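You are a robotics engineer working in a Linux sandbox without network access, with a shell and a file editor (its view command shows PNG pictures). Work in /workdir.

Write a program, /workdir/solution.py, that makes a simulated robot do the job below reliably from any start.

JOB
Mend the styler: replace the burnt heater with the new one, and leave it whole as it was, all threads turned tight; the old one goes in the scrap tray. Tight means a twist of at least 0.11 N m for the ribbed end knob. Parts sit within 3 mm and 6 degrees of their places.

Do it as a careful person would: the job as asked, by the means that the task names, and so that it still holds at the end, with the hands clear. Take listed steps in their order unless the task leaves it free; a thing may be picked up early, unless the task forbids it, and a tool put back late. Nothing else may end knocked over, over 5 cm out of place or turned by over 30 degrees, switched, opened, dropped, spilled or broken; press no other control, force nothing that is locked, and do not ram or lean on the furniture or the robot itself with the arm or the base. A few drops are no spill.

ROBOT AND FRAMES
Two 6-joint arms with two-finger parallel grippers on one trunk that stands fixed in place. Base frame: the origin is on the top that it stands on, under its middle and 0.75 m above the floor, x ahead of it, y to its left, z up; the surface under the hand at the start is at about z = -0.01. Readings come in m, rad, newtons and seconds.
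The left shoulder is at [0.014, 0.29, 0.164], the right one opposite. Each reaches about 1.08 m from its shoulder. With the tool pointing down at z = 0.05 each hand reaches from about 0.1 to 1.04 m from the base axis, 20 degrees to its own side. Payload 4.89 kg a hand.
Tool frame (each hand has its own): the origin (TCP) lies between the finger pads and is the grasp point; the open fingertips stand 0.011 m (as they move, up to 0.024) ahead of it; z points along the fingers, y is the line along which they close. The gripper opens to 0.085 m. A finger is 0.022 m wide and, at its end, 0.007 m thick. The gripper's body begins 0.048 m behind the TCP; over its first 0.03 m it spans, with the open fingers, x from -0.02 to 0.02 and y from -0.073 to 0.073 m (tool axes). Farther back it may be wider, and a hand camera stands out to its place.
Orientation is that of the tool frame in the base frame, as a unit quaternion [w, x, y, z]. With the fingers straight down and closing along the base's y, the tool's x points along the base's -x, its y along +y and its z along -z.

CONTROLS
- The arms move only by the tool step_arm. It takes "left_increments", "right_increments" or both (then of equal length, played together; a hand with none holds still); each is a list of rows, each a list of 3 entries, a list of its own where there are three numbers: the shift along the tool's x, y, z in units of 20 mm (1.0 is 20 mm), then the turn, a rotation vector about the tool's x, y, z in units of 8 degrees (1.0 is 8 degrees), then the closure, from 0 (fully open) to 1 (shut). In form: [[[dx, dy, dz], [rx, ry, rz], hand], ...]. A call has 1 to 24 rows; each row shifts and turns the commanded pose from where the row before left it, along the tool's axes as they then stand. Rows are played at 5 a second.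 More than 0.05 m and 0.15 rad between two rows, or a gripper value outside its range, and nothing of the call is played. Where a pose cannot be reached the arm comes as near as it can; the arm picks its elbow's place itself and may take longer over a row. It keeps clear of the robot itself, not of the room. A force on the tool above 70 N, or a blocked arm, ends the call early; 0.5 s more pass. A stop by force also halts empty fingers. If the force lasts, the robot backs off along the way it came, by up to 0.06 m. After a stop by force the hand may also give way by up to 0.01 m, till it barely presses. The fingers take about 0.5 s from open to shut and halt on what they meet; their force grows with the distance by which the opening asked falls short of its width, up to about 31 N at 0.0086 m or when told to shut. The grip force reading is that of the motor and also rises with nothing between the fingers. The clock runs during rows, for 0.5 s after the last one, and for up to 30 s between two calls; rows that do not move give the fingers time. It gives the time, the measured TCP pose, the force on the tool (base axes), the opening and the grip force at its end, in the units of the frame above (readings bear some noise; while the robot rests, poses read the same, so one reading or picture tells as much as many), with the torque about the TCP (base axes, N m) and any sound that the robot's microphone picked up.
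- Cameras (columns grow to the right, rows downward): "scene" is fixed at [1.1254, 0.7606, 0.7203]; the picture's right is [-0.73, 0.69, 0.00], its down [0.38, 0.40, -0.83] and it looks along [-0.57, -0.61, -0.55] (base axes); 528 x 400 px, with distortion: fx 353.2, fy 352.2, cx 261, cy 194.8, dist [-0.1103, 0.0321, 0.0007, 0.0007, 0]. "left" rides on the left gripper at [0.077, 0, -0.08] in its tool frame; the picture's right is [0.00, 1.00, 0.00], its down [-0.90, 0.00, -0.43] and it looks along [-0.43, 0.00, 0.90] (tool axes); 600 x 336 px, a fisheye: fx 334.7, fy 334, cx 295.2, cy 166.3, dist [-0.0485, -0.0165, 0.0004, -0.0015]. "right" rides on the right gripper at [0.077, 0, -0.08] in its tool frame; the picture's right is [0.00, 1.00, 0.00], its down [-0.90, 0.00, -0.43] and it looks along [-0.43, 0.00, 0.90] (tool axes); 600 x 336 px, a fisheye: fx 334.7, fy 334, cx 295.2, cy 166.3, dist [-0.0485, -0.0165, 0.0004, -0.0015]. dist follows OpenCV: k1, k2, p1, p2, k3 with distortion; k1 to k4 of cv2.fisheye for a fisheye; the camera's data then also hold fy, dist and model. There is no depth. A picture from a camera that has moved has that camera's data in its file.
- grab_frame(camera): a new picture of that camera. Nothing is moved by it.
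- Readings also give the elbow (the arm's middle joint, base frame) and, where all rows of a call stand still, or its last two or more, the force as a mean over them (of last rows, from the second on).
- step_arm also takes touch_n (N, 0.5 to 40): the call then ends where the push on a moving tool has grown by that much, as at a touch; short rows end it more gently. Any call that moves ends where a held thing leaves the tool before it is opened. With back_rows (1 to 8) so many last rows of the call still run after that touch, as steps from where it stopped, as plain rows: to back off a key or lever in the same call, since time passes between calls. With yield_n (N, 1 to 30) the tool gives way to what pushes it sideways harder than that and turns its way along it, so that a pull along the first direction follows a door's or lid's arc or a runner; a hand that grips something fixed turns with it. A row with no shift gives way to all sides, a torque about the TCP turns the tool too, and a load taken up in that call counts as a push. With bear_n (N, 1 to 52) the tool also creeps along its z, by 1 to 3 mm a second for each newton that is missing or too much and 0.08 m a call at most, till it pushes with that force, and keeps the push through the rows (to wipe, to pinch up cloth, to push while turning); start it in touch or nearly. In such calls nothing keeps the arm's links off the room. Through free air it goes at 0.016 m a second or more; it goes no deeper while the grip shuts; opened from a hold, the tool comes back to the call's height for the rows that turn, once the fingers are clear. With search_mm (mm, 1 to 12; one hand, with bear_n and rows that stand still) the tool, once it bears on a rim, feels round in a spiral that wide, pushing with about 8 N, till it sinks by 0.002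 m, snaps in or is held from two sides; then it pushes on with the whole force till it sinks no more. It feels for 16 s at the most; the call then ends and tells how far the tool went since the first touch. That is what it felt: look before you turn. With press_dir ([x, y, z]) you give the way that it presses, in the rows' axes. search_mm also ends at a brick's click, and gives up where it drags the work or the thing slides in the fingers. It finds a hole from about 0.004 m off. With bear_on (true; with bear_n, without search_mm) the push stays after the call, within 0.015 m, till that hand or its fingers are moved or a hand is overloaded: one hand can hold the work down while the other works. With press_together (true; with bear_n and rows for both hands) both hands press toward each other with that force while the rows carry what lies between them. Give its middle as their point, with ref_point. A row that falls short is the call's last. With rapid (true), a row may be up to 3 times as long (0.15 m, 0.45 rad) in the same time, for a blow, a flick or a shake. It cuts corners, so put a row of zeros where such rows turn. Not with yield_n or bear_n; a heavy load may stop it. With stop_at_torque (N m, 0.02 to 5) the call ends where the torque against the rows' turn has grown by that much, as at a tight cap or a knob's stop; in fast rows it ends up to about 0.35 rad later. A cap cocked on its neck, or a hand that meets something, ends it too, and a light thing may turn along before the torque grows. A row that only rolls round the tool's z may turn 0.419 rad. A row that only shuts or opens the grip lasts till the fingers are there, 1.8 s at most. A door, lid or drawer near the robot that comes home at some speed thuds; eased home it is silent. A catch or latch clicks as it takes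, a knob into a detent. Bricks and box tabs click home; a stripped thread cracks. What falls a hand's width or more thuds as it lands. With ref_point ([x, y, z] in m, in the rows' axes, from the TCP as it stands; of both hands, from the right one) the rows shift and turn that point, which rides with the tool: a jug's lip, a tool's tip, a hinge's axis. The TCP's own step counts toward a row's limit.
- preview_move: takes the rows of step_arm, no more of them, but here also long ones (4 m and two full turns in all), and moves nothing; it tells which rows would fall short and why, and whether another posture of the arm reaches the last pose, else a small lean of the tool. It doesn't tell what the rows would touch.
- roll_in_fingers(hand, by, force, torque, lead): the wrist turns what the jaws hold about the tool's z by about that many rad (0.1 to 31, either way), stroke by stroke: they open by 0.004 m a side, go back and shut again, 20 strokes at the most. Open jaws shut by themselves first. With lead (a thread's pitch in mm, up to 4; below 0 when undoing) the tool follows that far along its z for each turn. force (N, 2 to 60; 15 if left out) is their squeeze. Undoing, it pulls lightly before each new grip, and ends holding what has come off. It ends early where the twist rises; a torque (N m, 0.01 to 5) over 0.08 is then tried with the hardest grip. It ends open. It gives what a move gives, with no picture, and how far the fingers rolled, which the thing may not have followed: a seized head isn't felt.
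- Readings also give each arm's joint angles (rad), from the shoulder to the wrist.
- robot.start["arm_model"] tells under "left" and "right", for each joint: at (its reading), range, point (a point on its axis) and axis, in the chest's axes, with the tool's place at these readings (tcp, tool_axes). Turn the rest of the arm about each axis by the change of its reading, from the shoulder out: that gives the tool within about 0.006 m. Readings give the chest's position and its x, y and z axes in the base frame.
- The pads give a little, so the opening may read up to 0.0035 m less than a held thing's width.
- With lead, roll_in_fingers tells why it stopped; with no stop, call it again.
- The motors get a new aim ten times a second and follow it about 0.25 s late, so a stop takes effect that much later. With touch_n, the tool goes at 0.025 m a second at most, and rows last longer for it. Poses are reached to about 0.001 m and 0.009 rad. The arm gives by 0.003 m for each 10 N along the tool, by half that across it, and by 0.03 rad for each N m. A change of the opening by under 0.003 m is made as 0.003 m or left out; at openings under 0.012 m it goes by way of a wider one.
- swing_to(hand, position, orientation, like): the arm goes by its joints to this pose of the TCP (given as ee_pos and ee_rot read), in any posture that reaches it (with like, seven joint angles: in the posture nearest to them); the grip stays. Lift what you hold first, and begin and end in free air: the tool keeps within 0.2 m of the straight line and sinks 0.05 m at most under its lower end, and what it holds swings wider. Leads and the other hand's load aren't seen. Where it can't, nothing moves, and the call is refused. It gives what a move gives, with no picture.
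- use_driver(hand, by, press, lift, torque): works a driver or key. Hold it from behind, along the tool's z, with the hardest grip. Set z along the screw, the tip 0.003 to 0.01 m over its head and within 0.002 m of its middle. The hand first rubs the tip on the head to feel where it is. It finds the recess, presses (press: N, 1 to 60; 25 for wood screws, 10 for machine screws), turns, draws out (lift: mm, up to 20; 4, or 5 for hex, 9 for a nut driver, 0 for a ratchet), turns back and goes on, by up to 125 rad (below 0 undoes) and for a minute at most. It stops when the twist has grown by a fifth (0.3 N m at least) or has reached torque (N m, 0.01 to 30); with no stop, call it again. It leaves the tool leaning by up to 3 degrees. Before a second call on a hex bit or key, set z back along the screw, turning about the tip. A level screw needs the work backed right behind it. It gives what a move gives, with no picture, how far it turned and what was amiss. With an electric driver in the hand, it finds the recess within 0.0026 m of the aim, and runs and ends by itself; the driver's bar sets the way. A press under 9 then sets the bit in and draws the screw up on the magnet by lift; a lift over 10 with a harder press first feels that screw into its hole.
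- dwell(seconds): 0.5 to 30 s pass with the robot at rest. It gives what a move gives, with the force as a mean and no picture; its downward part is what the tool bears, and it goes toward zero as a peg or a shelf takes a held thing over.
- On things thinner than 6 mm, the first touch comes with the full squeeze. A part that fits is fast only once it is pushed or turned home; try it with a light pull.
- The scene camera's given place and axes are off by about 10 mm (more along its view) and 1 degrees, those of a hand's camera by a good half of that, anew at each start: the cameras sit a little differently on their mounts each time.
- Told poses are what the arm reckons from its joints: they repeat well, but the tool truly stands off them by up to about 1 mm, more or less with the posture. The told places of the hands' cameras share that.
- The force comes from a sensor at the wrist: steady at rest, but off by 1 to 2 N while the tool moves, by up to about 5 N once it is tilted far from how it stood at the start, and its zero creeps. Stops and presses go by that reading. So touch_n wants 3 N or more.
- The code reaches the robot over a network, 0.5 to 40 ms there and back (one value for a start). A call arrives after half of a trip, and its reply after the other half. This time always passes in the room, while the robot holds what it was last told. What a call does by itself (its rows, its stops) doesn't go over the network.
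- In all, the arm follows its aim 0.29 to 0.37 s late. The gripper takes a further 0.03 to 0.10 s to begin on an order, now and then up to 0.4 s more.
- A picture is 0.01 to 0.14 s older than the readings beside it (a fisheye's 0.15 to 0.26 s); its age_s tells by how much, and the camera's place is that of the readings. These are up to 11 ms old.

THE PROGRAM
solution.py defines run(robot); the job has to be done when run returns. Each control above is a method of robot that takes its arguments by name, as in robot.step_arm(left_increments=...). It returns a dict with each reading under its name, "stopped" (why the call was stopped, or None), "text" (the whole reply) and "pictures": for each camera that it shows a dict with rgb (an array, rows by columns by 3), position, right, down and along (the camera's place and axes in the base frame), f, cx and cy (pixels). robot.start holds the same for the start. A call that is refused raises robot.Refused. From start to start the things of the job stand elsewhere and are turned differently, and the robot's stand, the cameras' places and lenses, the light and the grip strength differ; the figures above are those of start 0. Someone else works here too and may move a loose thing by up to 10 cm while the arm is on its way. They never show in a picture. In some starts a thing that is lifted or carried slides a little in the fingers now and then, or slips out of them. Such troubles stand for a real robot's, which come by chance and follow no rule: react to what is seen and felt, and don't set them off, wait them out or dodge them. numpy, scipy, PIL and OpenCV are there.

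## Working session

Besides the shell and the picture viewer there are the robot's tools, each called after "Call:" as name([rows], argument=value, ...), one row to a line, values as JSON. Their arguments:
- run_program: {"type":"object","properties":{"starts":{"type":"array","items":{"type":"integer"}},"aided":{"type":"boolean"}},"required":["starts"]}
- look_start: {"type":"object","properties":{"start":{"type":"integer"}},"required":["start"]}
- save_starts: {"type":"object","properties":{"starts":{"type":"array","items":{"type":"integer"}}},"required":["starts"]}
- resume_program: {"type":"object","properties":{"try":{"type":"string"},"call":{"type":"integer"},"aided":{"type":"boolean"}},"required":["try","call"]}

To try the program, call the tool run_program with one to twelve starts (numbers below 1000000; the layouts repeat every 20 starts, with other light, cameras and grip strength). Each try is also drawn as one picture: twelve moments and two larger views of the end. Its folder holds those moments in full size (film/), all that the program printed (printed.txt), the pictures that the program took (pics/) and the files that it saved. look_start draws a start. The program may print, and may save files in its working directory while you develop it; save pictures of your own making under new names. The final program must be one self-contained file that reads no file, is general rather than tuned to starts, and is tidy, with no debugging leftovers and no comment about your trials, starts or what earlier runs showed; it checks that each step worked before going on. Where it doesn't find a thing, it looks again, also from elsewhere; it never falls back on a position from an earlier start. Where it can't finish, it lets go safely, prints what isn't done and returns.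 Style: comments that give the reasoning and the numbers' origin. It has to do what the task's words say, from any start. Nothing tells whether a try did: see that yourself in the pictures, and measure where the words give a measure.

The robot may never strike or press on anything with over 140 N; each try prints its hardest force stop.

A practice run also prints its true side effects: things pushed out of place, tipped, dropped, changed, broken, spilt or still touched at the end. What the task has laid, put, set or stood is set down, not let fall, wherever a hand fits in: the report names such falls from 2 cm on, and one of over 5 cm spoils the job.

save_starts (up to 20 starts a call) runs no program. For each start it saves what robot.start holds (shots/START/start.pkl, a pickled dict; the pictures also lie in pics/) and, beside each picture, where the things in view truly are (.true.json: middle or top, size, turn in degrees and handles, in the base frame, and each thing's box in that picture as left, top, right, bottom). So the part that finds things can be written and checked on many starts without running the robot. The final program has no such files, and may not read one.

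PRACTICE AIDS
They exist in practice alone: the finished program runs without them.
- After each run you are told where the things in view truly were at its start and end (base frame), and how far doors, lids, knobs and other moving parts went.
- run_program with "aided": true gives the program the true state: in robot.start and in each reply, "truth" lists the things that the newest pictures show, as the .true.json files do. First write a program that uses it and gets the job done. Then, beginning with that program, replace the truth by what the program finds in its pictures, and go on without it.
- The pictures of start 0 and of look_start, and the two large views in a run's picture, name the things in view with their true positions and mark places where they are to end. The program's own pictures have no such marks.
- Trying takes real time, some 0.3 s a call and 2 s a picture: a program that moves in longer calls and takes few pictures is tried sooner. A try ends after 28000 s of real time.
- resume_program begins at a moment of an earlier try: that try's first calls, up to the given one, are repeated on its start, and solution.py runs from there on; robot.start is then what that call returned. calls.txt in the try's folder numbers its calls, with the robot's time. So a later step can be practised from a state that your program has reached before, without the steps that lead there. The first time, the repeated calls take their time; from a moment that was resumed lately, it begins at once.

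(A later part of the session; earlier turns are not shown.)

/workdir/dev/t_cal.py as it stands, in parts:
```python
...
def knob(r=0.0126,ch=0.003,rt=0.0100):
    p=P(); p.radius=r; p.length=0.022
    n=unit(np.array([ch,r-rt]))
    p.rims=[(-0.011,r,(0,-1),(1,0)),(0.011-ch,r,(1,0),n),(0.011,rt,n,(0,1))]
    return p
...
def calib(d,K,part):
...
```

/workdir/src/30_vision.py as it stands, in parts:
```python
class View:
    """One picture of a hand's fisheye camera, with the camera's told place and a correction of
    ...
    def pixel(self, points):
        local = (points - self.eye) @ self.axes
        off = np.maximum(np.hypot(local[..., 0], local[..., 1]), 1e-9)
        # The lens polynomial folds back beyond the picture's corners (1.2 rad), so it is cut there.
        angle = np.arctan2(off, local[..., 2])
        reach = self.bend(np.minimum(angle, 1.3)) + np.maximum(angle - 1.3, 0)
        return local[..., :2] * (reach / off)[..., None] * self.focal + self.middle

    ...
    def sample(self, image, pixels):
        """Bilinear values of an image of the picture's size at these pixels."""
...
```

```bash
cd /workdir; cat dev/lib0.py; cat dev/e5.py; cat dev/e7.py; cat dev/t_cal.py; cat dev/show.py
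```

```text
import numpy as np, cv2, pickle, time
from scipy.spatial.transform import Rotation as Rot

def quat2R(q): return Rot.from_quat([q[1],q[2],q[3],q[0]]).as_matrix()
def R2quat(R):
    q=Rot.from_matrix(R).as_quat(); return [float(q[3]),float(q[0]),float(q[1]),float(q[2])]
def Rz(a): return Rot.from_rotvec([0,0,a]).as_matrix()
def Ry(a): return Rot.from_rotvec([0,a,0]).as_matrix()
def Rx(a): return Rot.from_rotvec([a,0,0]).as_matrix()
DOWN=np.diag([-1.,1.,-1.])
def down(yaw=0.,pitch=0.):
    # pitch>0: fingers lean toward +x (before the yaw)
    return Rz(np.radians(yaw))@Ry(-np.radians(pitch))@DOWN

class Arm:
    def __init__(s,robot,side):
        s.robot=robot; s.side=side; s.last=robot.start; s.hand=0.0; s.n=0; s.cp=s.p; s.cR=s.R
    @property
    def p(s): return np.array(s.last[s.side+'_ee_pos'])
    @property
    def R(s): return quat2R(s.last[s.side+'_ee_rot'])
    @property
    def width(s): return s.last[s.side+'_width']
    @property
    def F(s): return np.array(s.last[s.side+'_contact_force'])
    @property
    def T(s): return np.array(s.last[s.side+'_ft_torque'])
    def rows(s,p,R,step=0.04,turn=0.14,p0=None,R0=None):
        p0=s.cp if p0 is None else p0; R0=s.cR if R0 is None else R0
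        rv=Rot.from_matrix(R0.T@R).as_rotvec()
        n=int(max(1,np.ceil(np.linalg.norm(p-p0)/step),np.ceil(np.linalg.norm(rv)/turn)))
        out=[];Rc=R0
        for i in range(n):
            d=Rc.T@((p-p0)/n)
            out.append([list(map(float,d/0.02)),list(map(float,rv/n/np.radians(8))),float(s.hand)])
            Rc=Rc@Rot.from_rotvec(rv/n).as_matrix()
        return out
    def play(s,rows,**kw):
        for i in range(0,len(rows),24):
            s.last=s.robot.step_arm(**{s.side+'_increments':rows[i:i+24]},**kw)
            if s.last['stopped']: break
        return s.last
    def go(s,p,R=None,step=0.04,turn=0.14,**kw):
        p=np.array(p,float); R=s.cR if R is None else R
        r=s.play(s.rows(p,R,step,turn),**kw)
        s.cp,s.cR=p,R
        if r['stopped']: s.cp=s.p; s.cR=s.R
        s.cp=s.p+np.clip(s.cp-s.p,-0.0006,0.0006)
        print('go',s.side,np.round(p,4),'err',np.round((s.p-p)*1000,1),'ang',round(np.degrees(Rot.from_matrix(s.R.T@R).magnitude()),2),'F',s.F,'T',s.T,'w',s.width,'stop',(r['stopped'] or '')[:30],'t',r['clock'])
        return r
    def still(s,n=2):
        r=s.play([[[0,0,0],[0,0,0],float(s.hand)]]*n)
        print('   still err',np.round((s.p-s.cp)*1000,1),np.round(np.degrees(Rot.from_matrix(s.cR.T@s.R).as_rotvec()),2),'F',s.F,s.last.get(s.side+'_mean force'),'T',s.T,'w',s.width)
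    def spin(s,ang,dz,rate=0.41,**kw):
        n=int(np.ceil(abs(ang)/rate))
        r=s.play([[[0,0,float(dz/n/0.02)],[0,0,float(ang/n/np.radians(8))],float(s.hand)]]*n,**kw)
        s.cp=s.cp+s.cR[:,2]*dz; s.cR=s.cR@Rz(ang)
        if r['stopped']: s.cp=s.p; s.cR=s.R
        s.cp=s.p+np.clip(s.cp-s.p,-0.0006,0.0006)
        print('spin',round(ang,2),'p',s.p,'err',np.round((s.p-s.cp)*1000,1),np.round(np.degrees(Rot.from_matrix(s.cR.T@s.R).as_rotvec()),2),'F',s.F,'T',s.T,'w',s.width,'q6',r[s.side+'_joint angles'][6],r['stopped'],r['clock'])
        return r
    def grip(s,h):
        s.hand=h
        r=s.play([[[0,0,0],[0,0,0],float(h)]])
        print('grip',h,'w',s.width,'gf',s.last[s.side+'_grip_force'],'F',s.F,'T',s.T)
        return r
    def snap(s,name,cam=None):
        cam=cam or s.side
        r=s.robot.grab_frame(camera=cam)
        pic=r['pictures'][cam]
        cv2.imwrite(name+'.png',pic['rgb'][:,:,::-1])
        pickle.dump((pic,{k:v for k,v in r.items() if k!='pictures'},s.p,s.R),open(name+'.pkl','wb'))
        return pic
    def cam_at(s,target,dist,R):
        # TCP place that puts target on the camera's axis at dist
        along=R@np.array([-0.43,0,0.903]); c=np.array(target)-dist*along
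        return c-R@np.array([0.077,0,-0.08])
def short(r):
    return ' | '.join(l for l in r['text'].split('\n') if not any(k in l for k in ('left_','chest','elbow','joint angles','left joints')))
def tr(r,*names):
    for t in r.get('truth',[]):
        if not names or any(n in t['name'] for n in names): print('   T',t['name'],t.get('centre'),t.get('size'),t.get('yaw'),t.get('tilt'),t.get('foot_top_z'))
def run(robot):
    t0=time.time()
    L=Arm(robot,'left'); A=Arm(robot,'right')
    known={}
    def upd(r):
        for t in r.get('truth',[]):
            if 'centre' in t: known[t['name']]=t
            elif 'top' in t: known['tray']=t
    upd(robot.start)
    cnt=[0]
    def snap(n):
        cnt[0]+=1
        r=robot.grab_frame(camera='right'); upd(r); pic=r['pictures']['right']; name=f'v{cnt[0]:02d}_{n}'
        cv2.imwrite(name+'.png',pic['rgb'][:,:,::-1])
        pickle.dump((pic,{k:v for k,v in r.items() if k!='pictures'},A.p,A.R),open(name+'.pkl','wb'))
    def pos(n): upd(A.last); return np.array(known[n]['centre'])
    def held(n,tag):
        upd(A.last); t=known[n]
        print('## held',n,tag,np.round((np.array(t['centre'])-A.p)*1000),'tilt',t['tilt'],'yaw',t['yaw'],'w',A.width,'t',A.last['clock'])
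    S=pos('ribbed end knob')*[1,1,0]; Z=lambda z:np.array([0,0,z])
    L.go([0.40,0.35,0.40],down())
    A.go([0.55,S[1]-0.05,0.36],down()); snap('survey')
    A.go([0.70,S[1]-0.05,0.32],down()); snap('survey')
    K=S+Z(0.195)
    for yaw,pitch,d,off in [(0,0,0.19,(0,0)),(0,25,0.15,(0,0)),(0,0,0.17,(0,0.05)),(0,0,0.17,(0,-0.05)),(-100,0,0.14,(0,0)),(-175,0,0.14,(0,0)),(100,0,0.14,(0,0)),(0,0,0.14,(0,0))]:
        R=down(yaw,pitch)
        if yaw==100: A.go(A.cp,down(-40))
        A.go(A.cam_at(K,d,R)+[off[0],off[1],0],R,turn=0.149); snap('cal')
    A.go(S+Z(0.215),down()); snap('cal')
    A.hand=0.55
    A.go(S+Z(0.198),down(),step=0.02)
    hi,lo=A.last["right joints allow a turn about the tool's z of"]
    A.spin(hi-0.15,0)
    z=0.198
    for i in range(10):
        A.grip(0.85)
        A.spin(-5.7,-0.0009); z+=0.0009
        if i>=5:
            A.go(S+Z(z+0.003)); A.still()
            if A.last['right_mean force'][2]>-1.0: break
            A.go(S+Z(z))
        A.grip(0.55)
        A.spin(5.7,0); A.go(S+Z(z))
    A.go(S+Z(0.235),step=0.01); held('ribbed end knob','up')
    hi,lo=A.last["right joints allow a turn about the tool's z of"]
    A.spin(-lo*0+Rot.from_matrix(A.cR.T@down()).as_rotvec()[2]%(2*np.pi),0); snap('knob_held')
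    H=pos('new heater'); spots=[]
    for k in range(3):
        best=None
        for dx in np.arange(-0.26,-0.05,0.02):
            for dy in np.arange(-0.14,0.05,0.02):
                p=S+[dx,dy,0]
                c=min([np.linalg.norm((p-q)[:2]) for q in spots+[H]]+[np.linalg.norm((p-S)[:2])-0.03])
                sc=min(c,0.105)-0.02*np.hypot(dx,dy)
                if best is None or sc>best[0]: best=(sc,p)
        spots.append(best[1])
    spots=spots[::-1]
    print('spots',spots,H)
    def park(n,P,zt,opn,zc):
        A.go(P+Z(zc)); held(n,'over spot')
        A.go(P+Z(zt+0.015)); held(n,'low'); snap('low')
        A.go(P+Z(zt-0.01),step=0.004,touch_n=3); held(n,'down')
        A.grip(opn); A.go(P+Z(zt+0.05)); snap('parked'); A.go(P+Z(0.24))
    park('ribbed end knob',spots[0],0.028,0.45,0.235)
    def off(n,top,depth,opn,cl,h):
        A.hand=opn
        A.go(S+Z(0.23),down()); snap('on_rod')
        zt=top+0.023-depth
        A.go(S+Z(zt),step=0.02); A.grip(cl); held(n,'gripped'); snap('gripped')
        zc=zt+0.186-(top-h)+0.012
        A.go(S+Z(zc),step=0.015); held(n,'up'); snap('up')
        return zt-(top-h)+0.002,zc
    zt,zc=off('bristle barrel',0.173,0.014,0.4,0.75,0.07); park('bristle barrel',spots[1],zt,0.35,zc)
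    zt,zc=off('heat shield',0.163,0.02,0.45,0.85,0.06); park('heat shield',spots[2],zt,0.45,zc)
    zt,zc=off('burnt heater',0.155,0.02,0.55,0.95,0.052)
    T=np.array(known['tray']['top']); az=np.degrees(np.arctan2(T[1]+0.42,T[0]-0.06))+8
    R=down(az,42); u=R[:,2]; foot=T+0.02*u*[1,1,0]+Z(0.006); p=foot-0.055*u
    A.go(S+[0.06,-0.04,0.26],down(az,20)); snap('tray')
    A.go(p+[-0.02,-0.01,0.13],R); snap('tray'); held('burnt heater','over tray')
    A.go(p+Z(0.015),R); A.go(p-Z(0.01),step=0.004,touch_n=3); held('burnt heater','in tray'); snap('tray')
    A.grip(0.6); A.go(A.cp-0.03*u+Z(0.02)); A.go(p+[-0.02,-0.01,0.13],R); snap('tray'); tr(A.last,'burnt')
    A.go(S+[0.06,-0.04,0.26],down(az,20)); snap('tray'); A.go(S+Z(0.24),down()); snap('rod')
    def on(n,h,depth,opn,cl,seat,yaw=0):
        for k in range(3):
            P=pos(n)*[1,1,0]; R=down(yaw)
            A.hand=opn
            if k==0: A.go(P+Z(0.24),R); snap('find')
            A.go(P+Z(h+0.06),R); snap('find')
            if np.linalg.norm((pos(n)-P)[:2])<0.002: break
            print('## MOVED',n,P,known[n]); A.go(A.cp*[1,1,0]+Z(0.24))
        if known[n]['tilt']>10: print('## LYING',known[n]); return False
        P=pos(n)*[1,1,0]
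        zt=0.002+h+0.023-depth
        A.go(P+Z(zt),step=0.02); A.grip(cl); held(n,'gripped'); snap('gripped')
        ln=zt-0.002; zc=0.186+ln+0.012
        A.go(P+Z(zc)); held(n,'up')
        if yaw: A.go(A.cp,down())
        A.go(S+Z(zc),down()); held(n,'over rod'); snap('over_rod')
        A.go(S+Z(zc-0.008)); A.still()
        r=A.go(S+Z(seat+ln-0.005),step=0.005,touch_n=3); held(n,'inserted')
        for k in range(3):
            if A.p[2]<seat+ln+0.002: break
            r=A.play([[[0,0,0],[0,0,0],float(A.hand)]]*3,bear_n=8,search_mm=4); A.cp=A.p; A.cR=A.R
            print('## search',short(r)); held(n,'searched')
        snap('seated')
        return True
    d=pos('new heater')-S
    yaw=0
    if np.linalg.norm(d[:2])<0.14: yaw=(np.degrees(np.arctan2(-d[1],-d[0]))+180)%360-180
    for n,h,depth,opn,cl,seat,y in [('new heater',0.052,0.02,0.5,0.95,0.103,yaw),('heat shield',0.06,0.02,0.45,0.85,0.103,0),('bristle barrel',0.07,0.014,0.35,0.75,0.103,0)]:
        if not on(n,h,depth,opn,cl,seat,y): return
        A.grip(opn+0.05); A.go(S+Z(0.23),down(),step=0.02); snap('on_rod'); tr(A.last,n,'handle')
    if not on('ribbed end knob',0.022,0.02,0.45,0.85,0.179): return
    z=A.p[2]
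    for i in range(10):
        A.grip(0.55)
        hi,lo=A.last["right joints allow a turn about the tool's z of"]
        A.spin(lo+0.15,0); A.go(S+Z(z))
        A.grip(0.85)
        r=A.spin(5.7,0.0009,rate=0.3,stop_at_torque=0.08); z-=0.0009
        tr(A.last,'knob','handle','barrel')
        if r['stopped']: print(short(r)); break
    for k in range(6):
        A.still()
        if abs(A.T[2])>0.16: break
        r=A.spin(0.03,0,rate=0.03)
    tr(A.last,'knob','handle','barrel')
    A.grip(0.5); A.go(S+Z(0.26)); snap('end')
    print('real',time.time()-t0)
def run(robot):
    t0=time.time()
    L=Arm(robot,'left'); A=Arm(robot,'right')
    known={}
    def upd(r):
        for t in r.get('truth',[]):
            if 'centre' in t:
                o=known.get(t['name'])
                if o and t['name']!='new heater' and np.linalg.norm(np.array(o['centre'])-t['centre'])>0.003: print('## CHANGED',o,t)
                known[t['name']]=t
    upd(robot.start)
    cnt=[0]
    def snap(n):
        cnt[0]+=1
        r=robot.grab_frame(camera='right'); upd(r); pic=r['pictures']['right']; name=f'v{cnt[0]:02d}_{n}'
        cv2.imwrite(name+'.png',pic['rgb'][:,:,::-1])
        pickle.dump((pic,{k:v for k,v in r.items() if k!='pictures'},A.p,A.R),open(name+'.pkl','wb'))
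    def pos(n): upd(A.last); return np.array(known[n]['centre'])
    def held(n,tag):
        upd(A.last); t=known[n]
        d=np.array(t['centre'])-A.p
        print('## held',tag,np.round(d*1000),'tilt',t['tilt'],'yaw',t['yaw'],'w',A.width,'gf',A.last['right_grip_force'],'t',A.last['clock'],A.last['stopped'] or '')
        return A.width>0.01
    S=pos('ribbed end knob')*[1,1,0]; Z=lambda z:np.array([0,0,z])
    H0=pos('new heater')
    L.go([0.40,0.35,0.40],down())
    A.go([0.60,S[1]-0.03,0.36],down()); snap('survey')
    K=S+Z(0.195)
    for yaw,pitch,d,off in [(0,0,0.19,(0,0)),(0,25,0.15,(0,0)),(0,0,0.17,(0,0.05)),(0,0,0.17,(0,-0.05)),(-100,0,0.14,(0,0)),(70,0,0.14,(0,0)),(170,0,0.14,(0,0))]:
        R=down(yaw,pitch)
        A.go(A.cam_at(K,d,R)+[off[0],off[1],0],R,turn=0.149); snap('cal')
    A.go(S+Z(0.215),down()); snap('cal'); A.go(S+Z(0.24))
    n='new heater'
    for rep in range(2):
        for k in range(3):
            P=pos(n)*[1,1,0]; d=P-S; yaw=0
            if np.linalg.norm(P-H0*[1,1,0])>0.003: print('## MOVED',H0,known[n],A.last['clock']); H0=P
            if np.linalg.norm(d[:2])<0.14: yaw=(np.degrees(np.arctan2(-d[1],-d[0]))+180)%360-180
            R=down(yaw); A.hand=0.5
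            A.go(P+Z(0.24),R)
            if rep==0: snap('find')
            A.go(P+Z(0.11),R); snap('find')
            if np.linalg.norm((pos(n)-P)[:2])<0.002: break
            A.go(A.cp*[1,1,0]+Z(0.24))
        if known[n]['tilt']>10: print('## LYING',known[n]); return
        A.go(P+Z(0.047),step=0.02); A.grip(1.0); held(n,'gripped')
        if rep==0: snap('gripped')
        if np.linalg.norm((pos(n)-P)[:2])>0.005: print('## MOVED late',known[n]); return
        ok=True
        for tag,q,RR in [('up',P+Z(0.27),R),('over',S+Z(0.27),down()),('back',P+Z(0.27),R),('low',P+Z(0.075),R)]:
            A.go(q,RR); ok=held(n,tag)
            if tag=='over' or not ok: snap('held')
            if not ok: break
        if not ok:
            robot.dwell(seconds=2); A.go(A.cp*[1,1,0]+Z(0.3)); A.grip(0); snap('lost'); upd(robot.grab_frame(camera='scene')); print('## LOST',known[n]); return
        A.go(P+Z(0.04),step=0.004,touch_n=3); held(n,'down')
        A.grip(0.5); A.go(P+Z(0.24)); H0=pos(n)
    print('real',time.time()-t0)
import pickle,glob,sys
exec(open('src/10_basics.py').read()); exec(open('src/30_vision.py').read())
class P: pass
def knob(r=0.0126,ch=0.003,rt=0.0100):
    p=P(); p.radius=r; p.length=0.022
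    n=unit(np.array([ch,r-rt]))
    p.rims=[(-0.011,r,(0,-1),(1,0)),(0.011-ch,r,(1,0),n),(0.011,rt,n,(0,1))]
    return p
def redblob(v,near):
    r,g,b=np.moveaxis(np.log(v.rgb+8),-1,0)
    m=((r-g>0.5)&(b-g>-0.3)).astype(np.uint8)
    n,lab,st,c=cv2.connectedComponentsWithStats(m)
    k=[i for i in range(1,n) if st[i,4]>400]
    return c[min(k,key=lambda i:np.linalg.norm(c[i]-near))]
def calib(d,K,part):
    views=[View(pickle.load(open(f,'rb'))[0],np.zeros(6)) for f in sorted(glob.glob(d+'/v*_cal.pkl'))]
    cs=[redblob(v,v.pixel(K)) for v in views]
    sp=np.array([.006]*3+[.012]*3+[.02]*3)
    def res(x):
        out=[]
        for v,c in zip(views,cs):
            v.remount(x[:6]); out+=list(v.pixel(x[6:])-c)
        return np.r_[out,(x-x0)/sp]
    x0=np.r_[np.zeros(6),K]
    x=least_squares(res,x0,x_scale=sp).x
    def pose(x,v): v.remount(x[:6]); return x[6:],UP
    x2,s=fit_outline(views,part,pose,x,sp)
    return views,x,x2,s
if __name__=='__main__':
    np.set_printoptions(suppress=True,linewidth=200,precision=2)
    for i in range(12):
        K=np.array([0.747,-0.105 if i==4 else -0.005,0.184])
        views,x,x2,s=calib(f'runs/009_start{i}',K,knob())
        # shape
        def pose(y,v):
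            v.remount(y[:6]); p=knob(*y[9:]); part.__dict__.update(p.__dict__); return y[6:9],UP
        part=knob()
        y,s2=fit_outline(views,part,pose,np.r_[x2,0.0126,0.003,0.01],[.006]*3+[.012]*3+[.02]*3+[.001]*3,reaches=(3,2,2))
        print(i,'coarse',(x[6:]-K)*1e3,'fine',(x2[6:]-K)*1e3,'mount',x2[:3]*1e3,np.degrees(x2[3:6]),round(s,2),'shape',y[9:]*1e3,(y[6:9]-K)*1e3,round(s2,2))
import sys,glob
from PIL import Image, ImageDraw
# usage: show.py run cols scale crop(l,t,r,b or -) names...
run,cols,sc,crop=sys.argv[1],int(sys.argv[2]),float(sys.argv[3]),sys.argv[4]
names=sys.argv[5:]
d=sorted(glob.glob(f'/workdir/runs/{run}*'))[0]
fs=[]
for n in names: fs+=sorted(glob.glob(f'{d}/{n}.png'))
ims=[Image.open(f).convert('RGB') for f in fs]
if crop!='-': ims=[i.crop(tuple(map(int,crop.split(',')))) for i in ims]
w,h=int(ims[0].width*sc),int(ims[0].height*sc)
W=Image.new('RGB',(w*cols,h*((len(ims)+cols-1)//cols)))
for j,(i,f) in enumerate(zip(ims,fs)):
    i=i.resize((w,h),Image.LANCZOS); ImageDraw.Draw(i).text((3,3),f.split('/')[-1][:-4],fill=(255,255,0))
    W.paste(i,((j%cols)*w,(j//cols)*h))
W.save('/tmp/a.png'); print(W.size)
```

```bash
cd /workdir; ls runs/007_start0/*.png | xargs -n1 basename | tr '\n' ' '; python3 dev/show.py 007 3 0.9 - 'v01*' 'v02*' 'v1[1-9]*' 'v20*'; python3 -c "
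import pickle,json
s=pickle.load(open('shots/0/start.pkl','rb'))
print(s.keys()); print(json.dumps(s['arm_model'],indent=0,default=str).replace('\n',' '))
print(s['text'])
"; cat shots/1/pics/*scene*.true.json | python3 -c "import sys,json; [print(x) for x in json.load(sys.stdin)]" | head -30
```

```text
film.png v01_survey.png v02_survey.png v03_cal.png v04_cal.png v05_cal.png v06_cal.png v07_cal.png v08_cal.png v09_cal.png v10_cal.png v11_cal.png v12_knob_held.png v13_low.png v14_parked.png v15_on_rod.png v16_gripped.png v17_up.png v18_low.png v19_parked.png v20_on_rod.png v21_gripped.png v22_up.png v23_low.png v24_parked.png v25_on_rod.png v26_gripped.png v27_up.png v28_tray.png v29_tray.png v30_tray.png v31_tray.png v32_tray.png v33_rod.png v34_find.png v35_find.png v36_gripped.png v37_over_rod.png v38_seated.png v39_on_rod.png v40_find.png v41_find.png v42_gripped.png v43_over_rod.png v44_seated.png v45_on_rod.png v46_find.png v47_find.png v48_gripped.png v49_over_rod.png v50_seated.png v51_on_rod.png v52_find.png v53_find.png v54_gripped.png v55_over_rod.png v56_seated.png v57_end.png (1620, 1208)
dict_keys(['stopped', 'text', 'clock', 'left_ee_pos', 'left_ee_rot', 'left_contact_force', 'left_ft_torque', 'left_width', 'left_grip_force', 'left_joint angles', 'left_elbow', 'right_ee_pos', 'right_ee_rot', 'right_contact_force', 'right_ft_torque', 'right_width', 'right_grip_force', 'right_joint angles', 'right_elbow', 'chest position', 'chest axes', 'pictures', 'arm_model'])
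{ "left": { "at": [ 0.34139, -0.04625, 0.0, 1.44059, 1.39434, 1.5708, 0.34139 ], "range": [ [ -2.96706, 2.96706 ], [ -1.65806, 1.95477 ], [ 0.0, 0.0 ], [ 0.03491, 2.86234 ], [ -1.15192, 4.76475 ], [ -2.96706, 2.96706 ], [ -3.05433, 3.05433 ] ], "point": [ [ 0.06, 0.42, 0.0 ], [ 0.0138, 0.29, 0.0 ], [ 0.0138, 0.29, 0.0 ], [ 0.0391, 0.42, 0.4246 ], [ 0.4028, 0.2908, 0.4934 ], [ 0.3603, 0.1711, 0.4934 ], [ 0.4545, 0.1376, 0.3934 ] ], "axis": [ [ 0.0, 0.0, -1.0 ], [ 0.3348, 0.9423, 0.0 ], [ 0.0, 0.0, 0.0 ], [ 0.3348, 0.9423, 0.0 ], [ -0.3348, -0.9423, 0.0 ], [ 0.9423, -0.3348, 0.0 ], [ 0.0, 0.0, 1.0 ] ], "slides": [ false, false, false, false, false, false, false ], "tcp": [ 0.4545, 0.1376, 0.2514 ], "tool_axes": [ [ -1.0, 0.0001, 0.0 ], [ 0.0001, 1.0, 0.0 ], [ 0.0, 0.0, -1.0 ] ] }, "right": { "at": [ 0.06615, 0.04032, 0.0, 1.4673, 1.50657, 1.57115, 0.06632 ], "range": [ [ -2.96706, 2.96706 ], [ -1.65806, 1.95477 ], [ 0.0, 0.0 ], [ 0.03491, 2.86234 ], [ -1.15192, 4.76475 ], [ -2.96706, 2.96706 ], [ -3.05433, 3.05433 ] ], "point": [ [ 0.06, -0.42, 0.0 ], [ 0.0509, -0.2823, 0.0 ], [ 0.0509, -0.2823, 0.0 ], [ 0.0766, -0.4119, 0.4247 ], [ 0.467, -0.3861, 0.4495 ], [ 0.4586, -0.2593, 0.4495 ], [ 0.5583, -0.2528, 0.3494 ] ], "axis": [ [ 0.0, 0.0, 1.0 ], [ -0.066, 0.9978, 0.0 ], [ 0.0, 0.0, 0.0 ], [ -0.066, 0.9978, 0.0 ], [ 0.066, -0.9978, 0.0 ], [ -0.9978, -0.066, 0.0009 ], [ -0.0008, -0.0005, -1.0 ] ], "slides": [ false, false, false, false, false, false, false ], "tcp": [ 0.5581, -0.2528, 0.2074 ], "tool_axes": [ [ -1.0, 0.0002, 0.0008 ], [ 0.0002, 1.0, -0.0005 ], [ -0.0008, -0.0005, -1.0 ] ] } }
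clock: 0.0
left_ee_pos: [0.4546, 0.1376, 0.4152]
left_ee_rot: [0.0, 0.0, 1.0, 0.0]
left_contact_force: [0.0, 0.0, 0.0]
left_ft_torque: [0.0, 0.0, 0.0]
left_width: 0.0851
left_grip_force: 0.2
left_joint angles: [0.342, -0.045, 0.0, 1.44, 1.395, 1.571, 0.342]
left_elbow: [0.0389, 0.4199, 0.5891]
right_ee_pos: [0.5581, -0.253, 0.3714]
right_ee_rot: [0.0, 0.0, 1.0, 0.0]
right_contact_force: [0.0, 0.0, 0.0]
right_ft_torque: [0.0, 0.0, 0.0]
right_width: 0.0851
right_grip_force: 0.0
right_joint angles: [0.066, 0.04, 0.0, 1.468, 1.506, 1.571, 0.066]
right_elbow: [0.0772, -0.412, 0.5891]
chest position: [0.0001, 0.0, 0.1641]
chest axes: [[1.0, -0.0002, 0.0], [0.0002, 1.0, 0.0], [0.0, 0.0, 1.0]]
time_s
things
```

View /tmp/a.png

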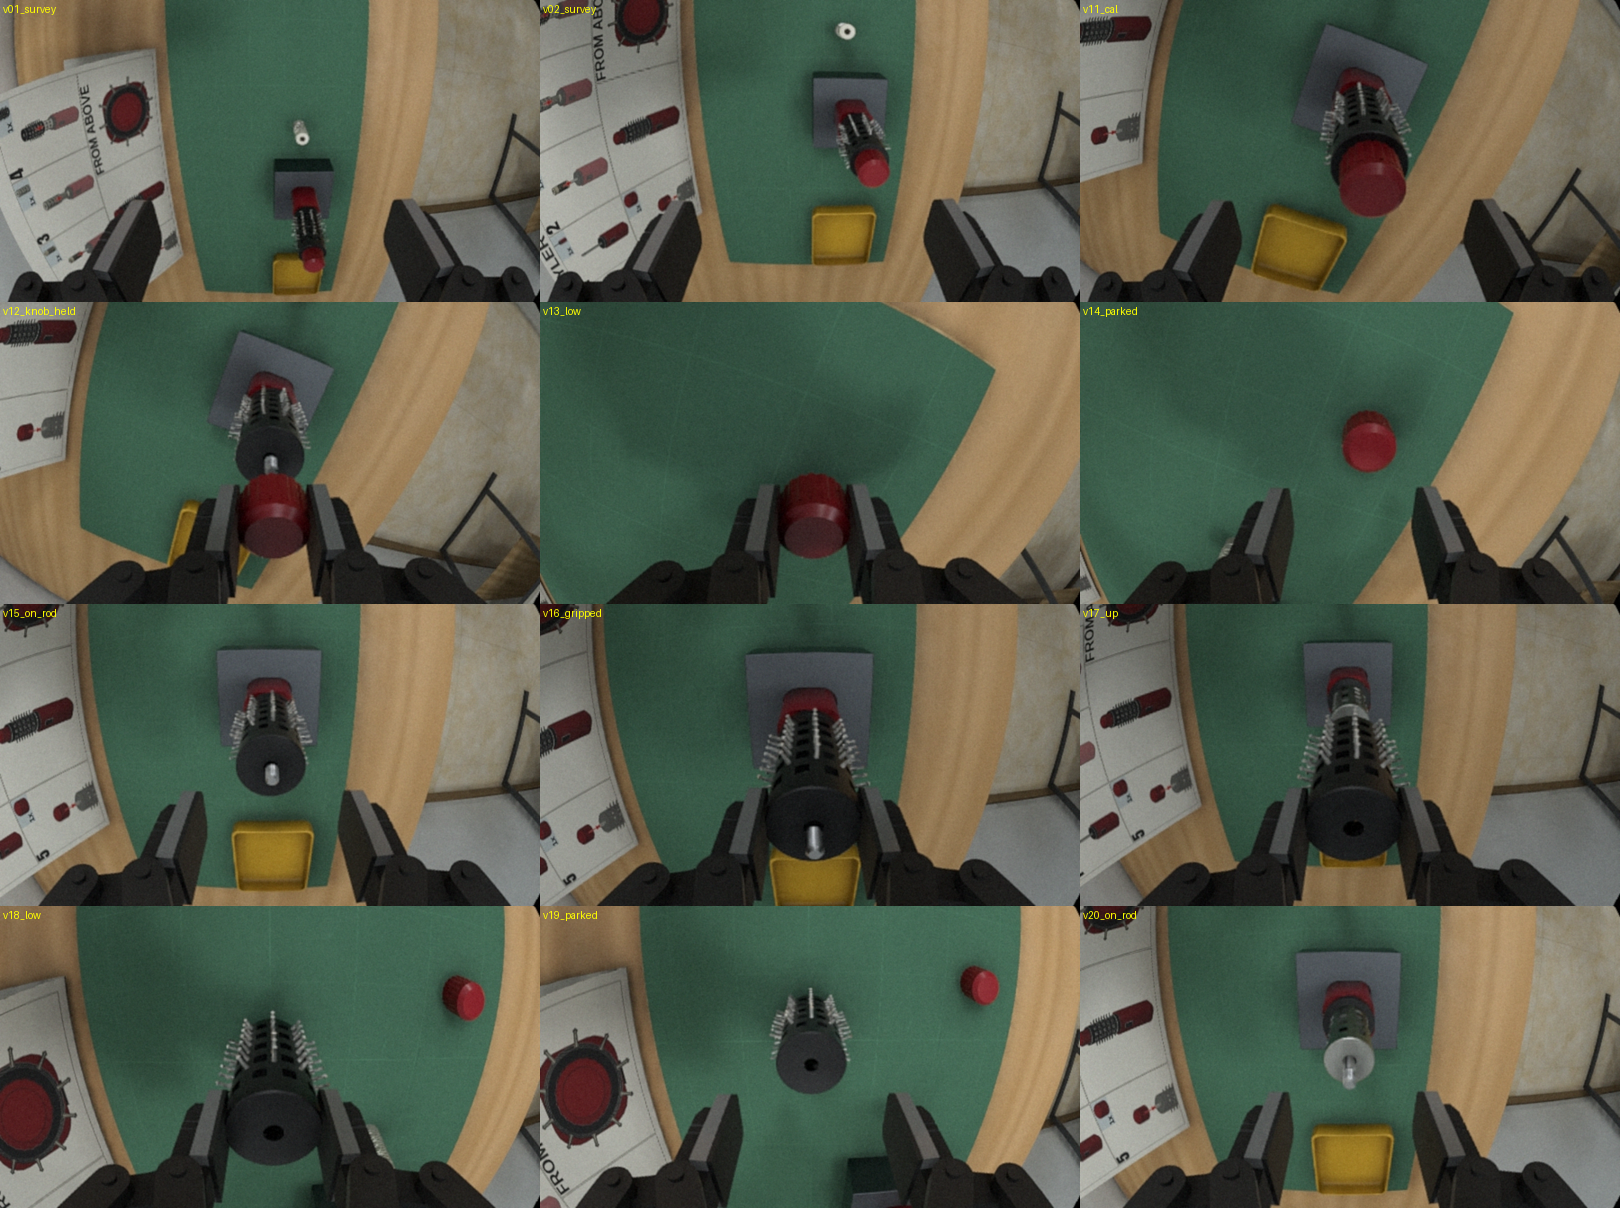

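```bash
cd /workdir; python3 dev/show.py 007 4 1.2 150,0,450,336 'v2[1-7]*' 'v3[0-9]*' 'v40*' 'v41*' 'v44*'; cat shots/1/pics/*scene*.true.json | python3 -c "import sys,json; [print(x) for x in json.load(sys.stdin)['things']]" | head -30
```

```text
(1440, 2015)
{'name': 'new heater', 'centre': [0.604, 0.116, -0.001], 'size': [0.018, 0.017, 0.052], 'yaw': 180.0, 'tilt': 90, 'foot_top_z': [-0.014, 0.011], 'box': [221, 140, 230, 147]}
{'name': 'heat shield', 'centre': [0.747, -0.005, 0.133], 'size': [0.026, 0.026, 0.06], 'yaw': 180.0, 'tilt': 0, 'foot_top_z': [0.103, 0.163]}
{'name': 'bristle barrel', 'centre': [0.747, -0.005, 0.138], 'size': [0.046, 0.043, 0.07], 'yaw': 180.0, 'tilt': 0, 'foot_top_z': [0.103, 0.173], 'box': [225, 98, 233, 110]}
{'name': 'ribbed end knob', 'centre': [0.747, -0.005, 0.184], 'size': [0.026, 0.025, 0.022], 'yaw': 180.0, 'tilt': 0, 'foot_top_z': [0.173, 0.195]}
{'name': 'scrap tray', 'top': [0.972, 0.0, 0.006], 'size': [0.114, 0.094], 'yaw': 180.0}
{'name': 'styler leaflet', 'centre': [0.663, -0.355, 0.123], 'size': [0.42, 0.193, 0.265], 'yaw': -176.0, 'tilt': 0, 'foot_top_z': [-0.01, 0.255], 'box': [253, 53, 320, 134]}
{'name': 'styler handle', 'centre': [0.747, -0.005, 0.096], 'size': [0.037, 0.037, 0.181], 'yaw': 180.0, 'tilt': 0, 'foot_top_z': [0.005, 0.186], 'box': [226, 108, 234, 117]}
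```

View /tmp/a.png

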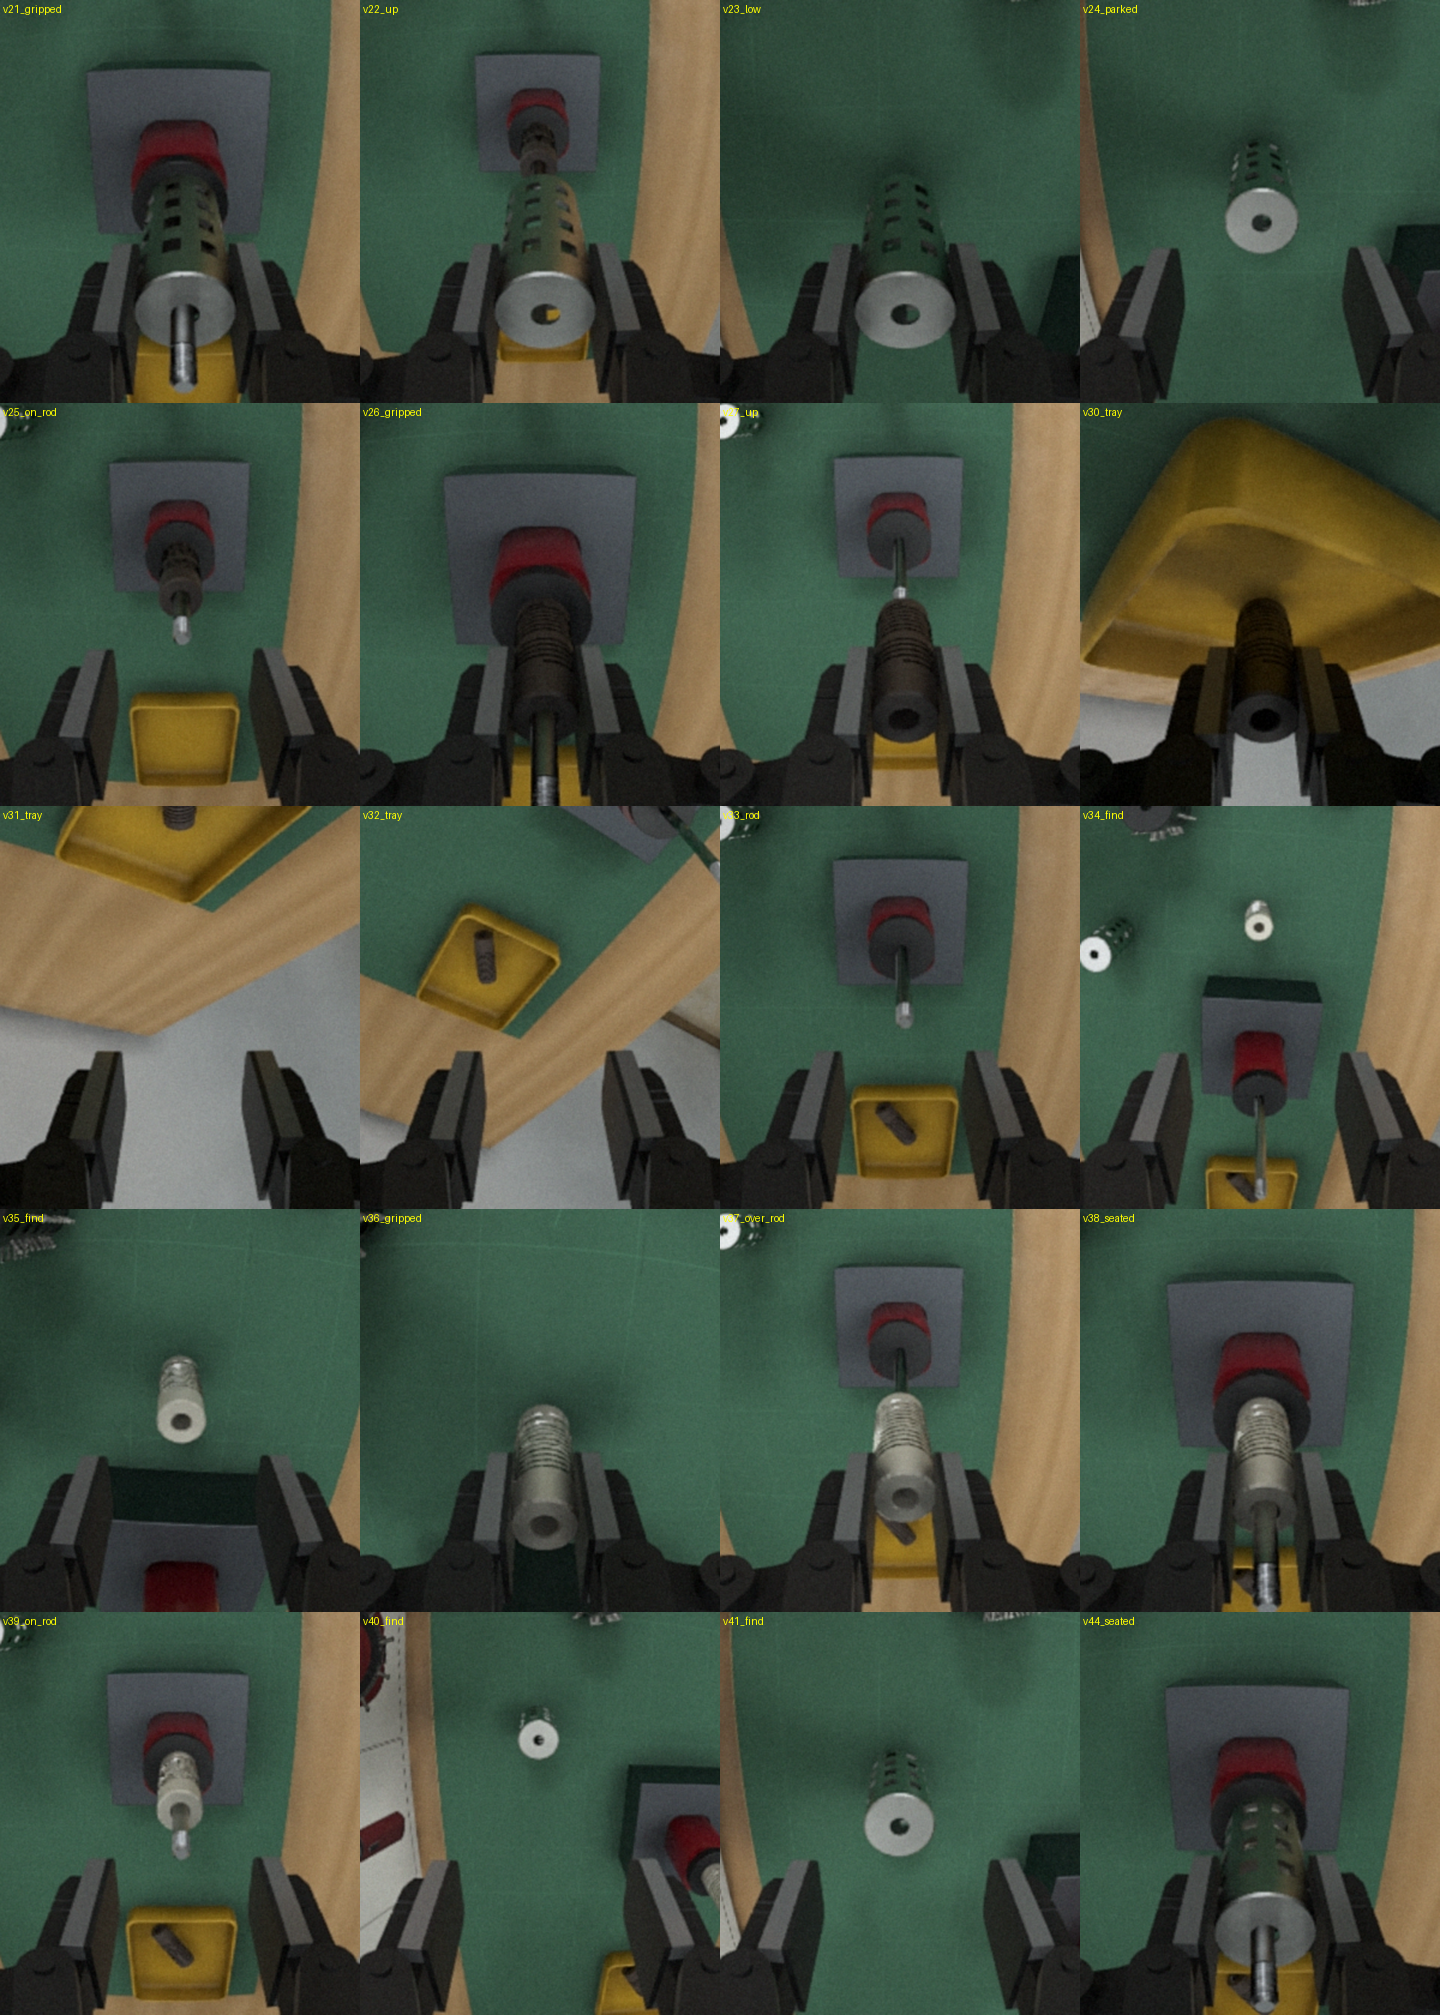

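```bash
cd /workdir; cat > /tmp/m.py <<'E'
import sys,glob
from PIL import Image, ImageDraw
# usage: m.py cols scale crop patterns...
cols,sc,crop=int(sys.argv[1]),float(sys.argv[2]),sys.argv[3]
import re
fs=[]
for n in sys.argv[4:]: fs+=sorted(glob.glob(n),key=lambda s:[int(t) if t.isdigit() else t for t in re.split(r'(\d+)',s)])
ims=[Image.open(f).convert('RGB') for f in fs]
if crop!='-': ims=[i.crop(tuple(map(int,crop.split(',')))) for i in ims]
w,h=int(ims[0].width*sc),int(ims[0].height*sc)
W=Image.new('RGB',(w*cols,h*((len(ims)+cols-1)//cols)))
for j,(i,f) in enumerate(zip(ims,fs)):
    i=i.resize((w,h),Image.LANCZOS); ImageDraw.Draw(i).text((3,3),'/'.join(f.split('/')[-2:])[:-4],fill=(255,255,0))
    W.paste(i,((j%cols)*w,(j//cols)*h))
W.save('/tmp/a.png'); print(W.size)
E
cp /tmp/m.py dev/m.py; python3 dev/m.py 3 0.9 - 'runs/009_start*/v01_survey.png'
```

```text
(1620, 1208)
```

View /tmp/a.png

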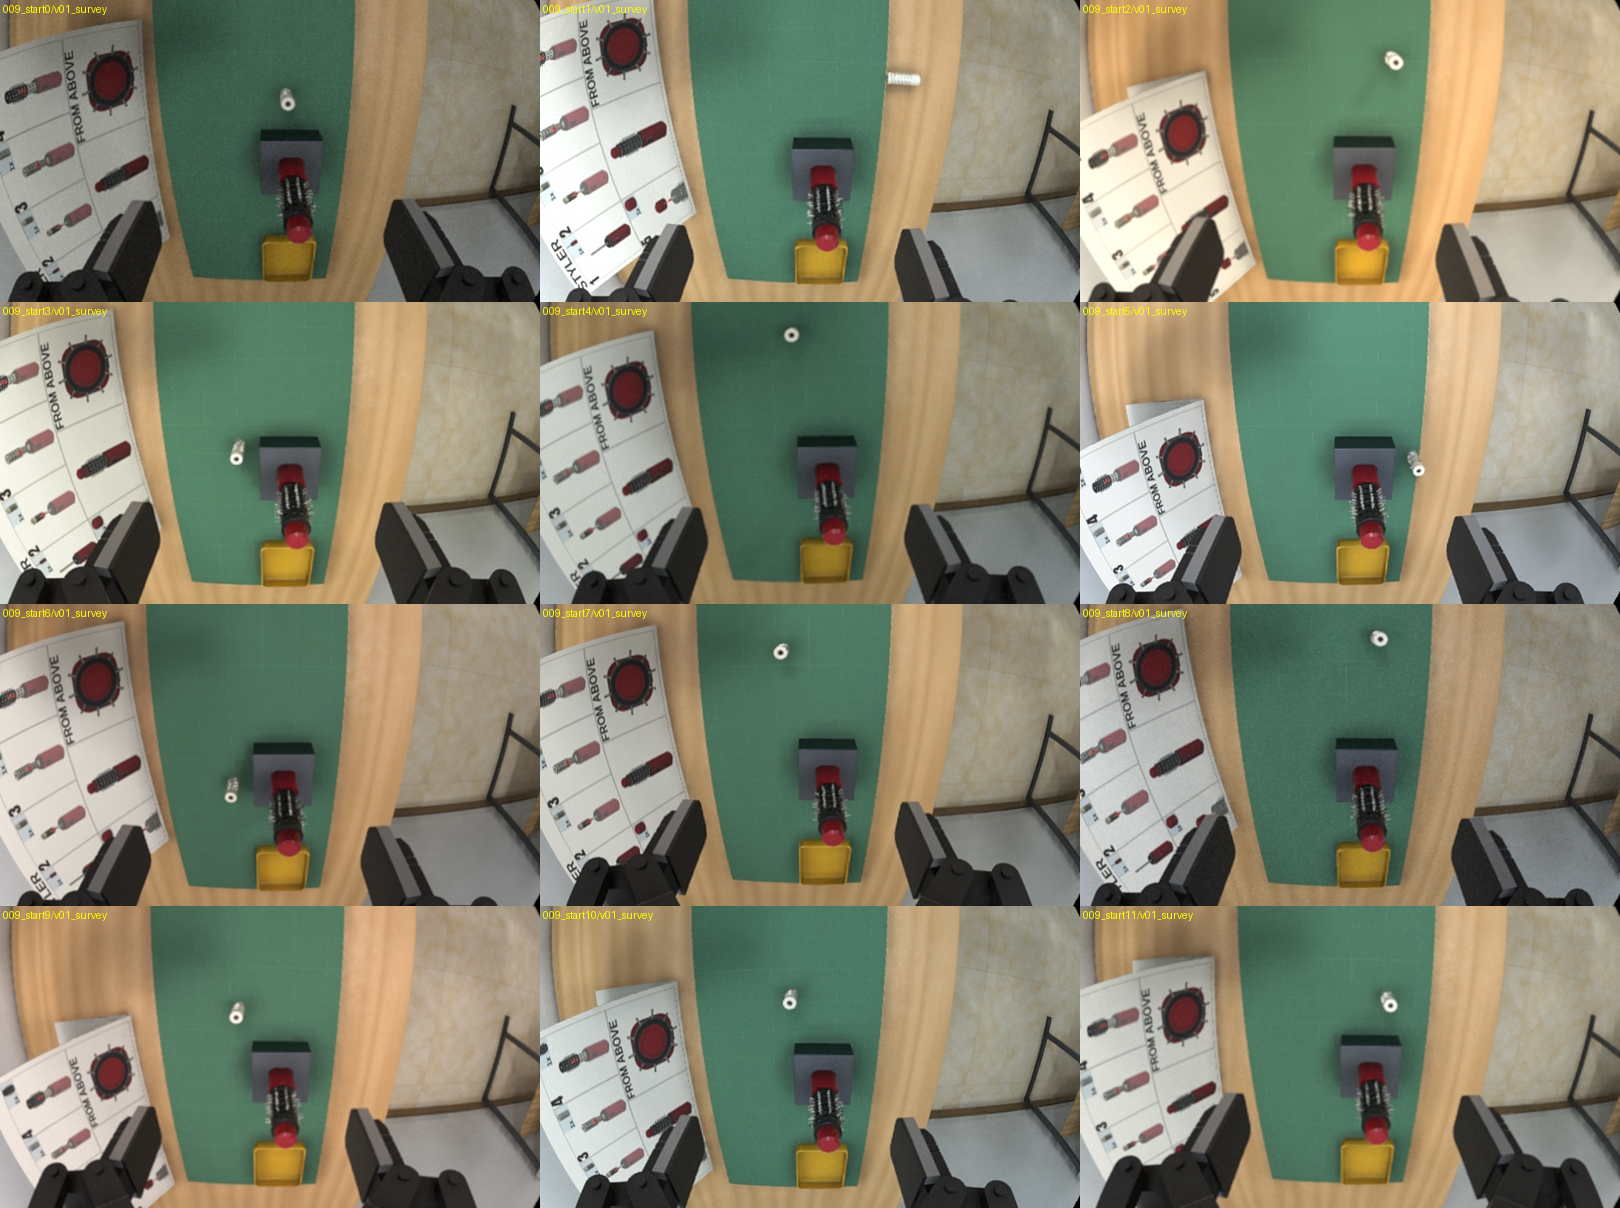

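```bash
cd /workdir; cat > dev/t_col.py <<'E'
import pickle,glob,sys
sys.path.insert(0,'dev')
from t_cal import *
np.set_printoptions(suppress=True,linewidth=200,precision=2)
M={}
for i in range(12):
    K=np.array([0.747,-0.105 if i==4 else -0.005,0.184])
    views,x,x2,s=calib(f'runs/009_start{i}',K,knob()); M[i]=x2
pickle.dump(M,open('dev/mounts009.pkl','wb'))
rows={}
for i in range(12):
    x=M[i]; K=x[6:]
    pic,rep,p,R=pickle.load(open(f'runs/009_start{i}/v01_survey.pkl','rb'))
    v=View(pic,x[:6]); S=K*[1,1,0]
    H=[t for t in rep['truth'] if t['name']=='new heater'][0]['centre']
    pts={'board':S+[0.08,-0.13,0],'wood':S+[-0.05,0.15,-0.01],'tray':S+[0.24,0.0,0.006],'knob':K+[0,0,0.011],'stand':S+[-0.03,0.033,0.047],'standside':S+[-0.045,0,0.025],'heater':np.array(H)+([0.0,0.006,0.026] if i!=1 else [0,0.018,0.009]),'handle':S+[-0.018,0,0.07],'floor':S+[0.1,0.35,0],'shadow':S+[-0.22,-0.18,0]}
    b=None
    for k,q in pts.items():
        c=v.sample(cv2.blur(v.rgb,(3,3)),v.pixel(q)); L=np.log(c+8)
        if k=='board': b=L
        rows.setdefault(k,[]).append([L[0]-L[1],L[2]-L[1],L[1]-b[1],c[1]])
for k,r in rows.items():
    r=np.array(r); print(k.ljust(10),'r-g',r[:,0].min().round(2),r[:,0].max().round(2),'b-g',r[:,1].min().round(2),r[:,1].max().round(2),'g/board',r[:,2].min().round(2),r[:,2].max().round(2),'g',r[:,3].min().round(),r[:,3].max().round())
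print(np.array(rows['board']))
E
python3 dev/t_col.py
```

```text
board      r-g -0.43 -0.34 b-g -0.27 -0.16 g/board 0.0 0.0 g 93.0 138.0
wood       r-g 0.15 0.23 b-g -0.37 -0.25 g/board 0.26 0.4 g 136.0 202.0
tray       r-g 0.2 0.28 b-g -1.13 -1.01 g/board 0.12 0.28 g 110.0 178.0
knob       r-g 1.03 1.12 b-g 0.04 0.19 g/board -0.88 -0.78 g 37.0 59.0
stand      r-g -0.1 -0.0 b-g -0.01 0.11 g/board -0.42 -0.22 g 69.0 98.0
standside  r-g -0.49 -0.3 b-g -0.19 -0.08 g/board -1.15 -0.98 g 28.0 47.0
heater     r-g -0.03 0.05 b-g -0.09 -0.03 g/board 0.37 0.65 g 154.0 244.0
handle     r-g 1.0 1.3 b-g 0.13 0.25 g/board -1.58 -1.44 g 14.0 26.0
floor      r-g 0.05 0.21 b-g -0.36 -0.16 g/board -0.71 -0.05 g 57.0 114.0
shadow     r-g -0.43 -0.34 b-g -0.27 -0.16 g/board -0.27 -0.14 g 72.0 108.0
[[ -0.41  -0.21   0.    93.5 ]
 [ -0.43  -0.18   0.   131.38]
 [ -0.34  -0.27   0.   138.06]
 [ -0.39  -0.23   0.   134.86]
 [ -0.43  -0.2    0.   104.23]
 [ -0.42  -0.16   0.   135.91]
 [ -0.36  -0.21   0.   104.44]
 [ -0.4   -0.19   0.   110.27]
 [ -0.41  -0.16   0.   108.01]
 [ -0.35  -0.21   0.   123.41]
 [ -0.43  -0.17   0.   121.33]
 [ -0.4   -0.19   0.   121.  ]]
```

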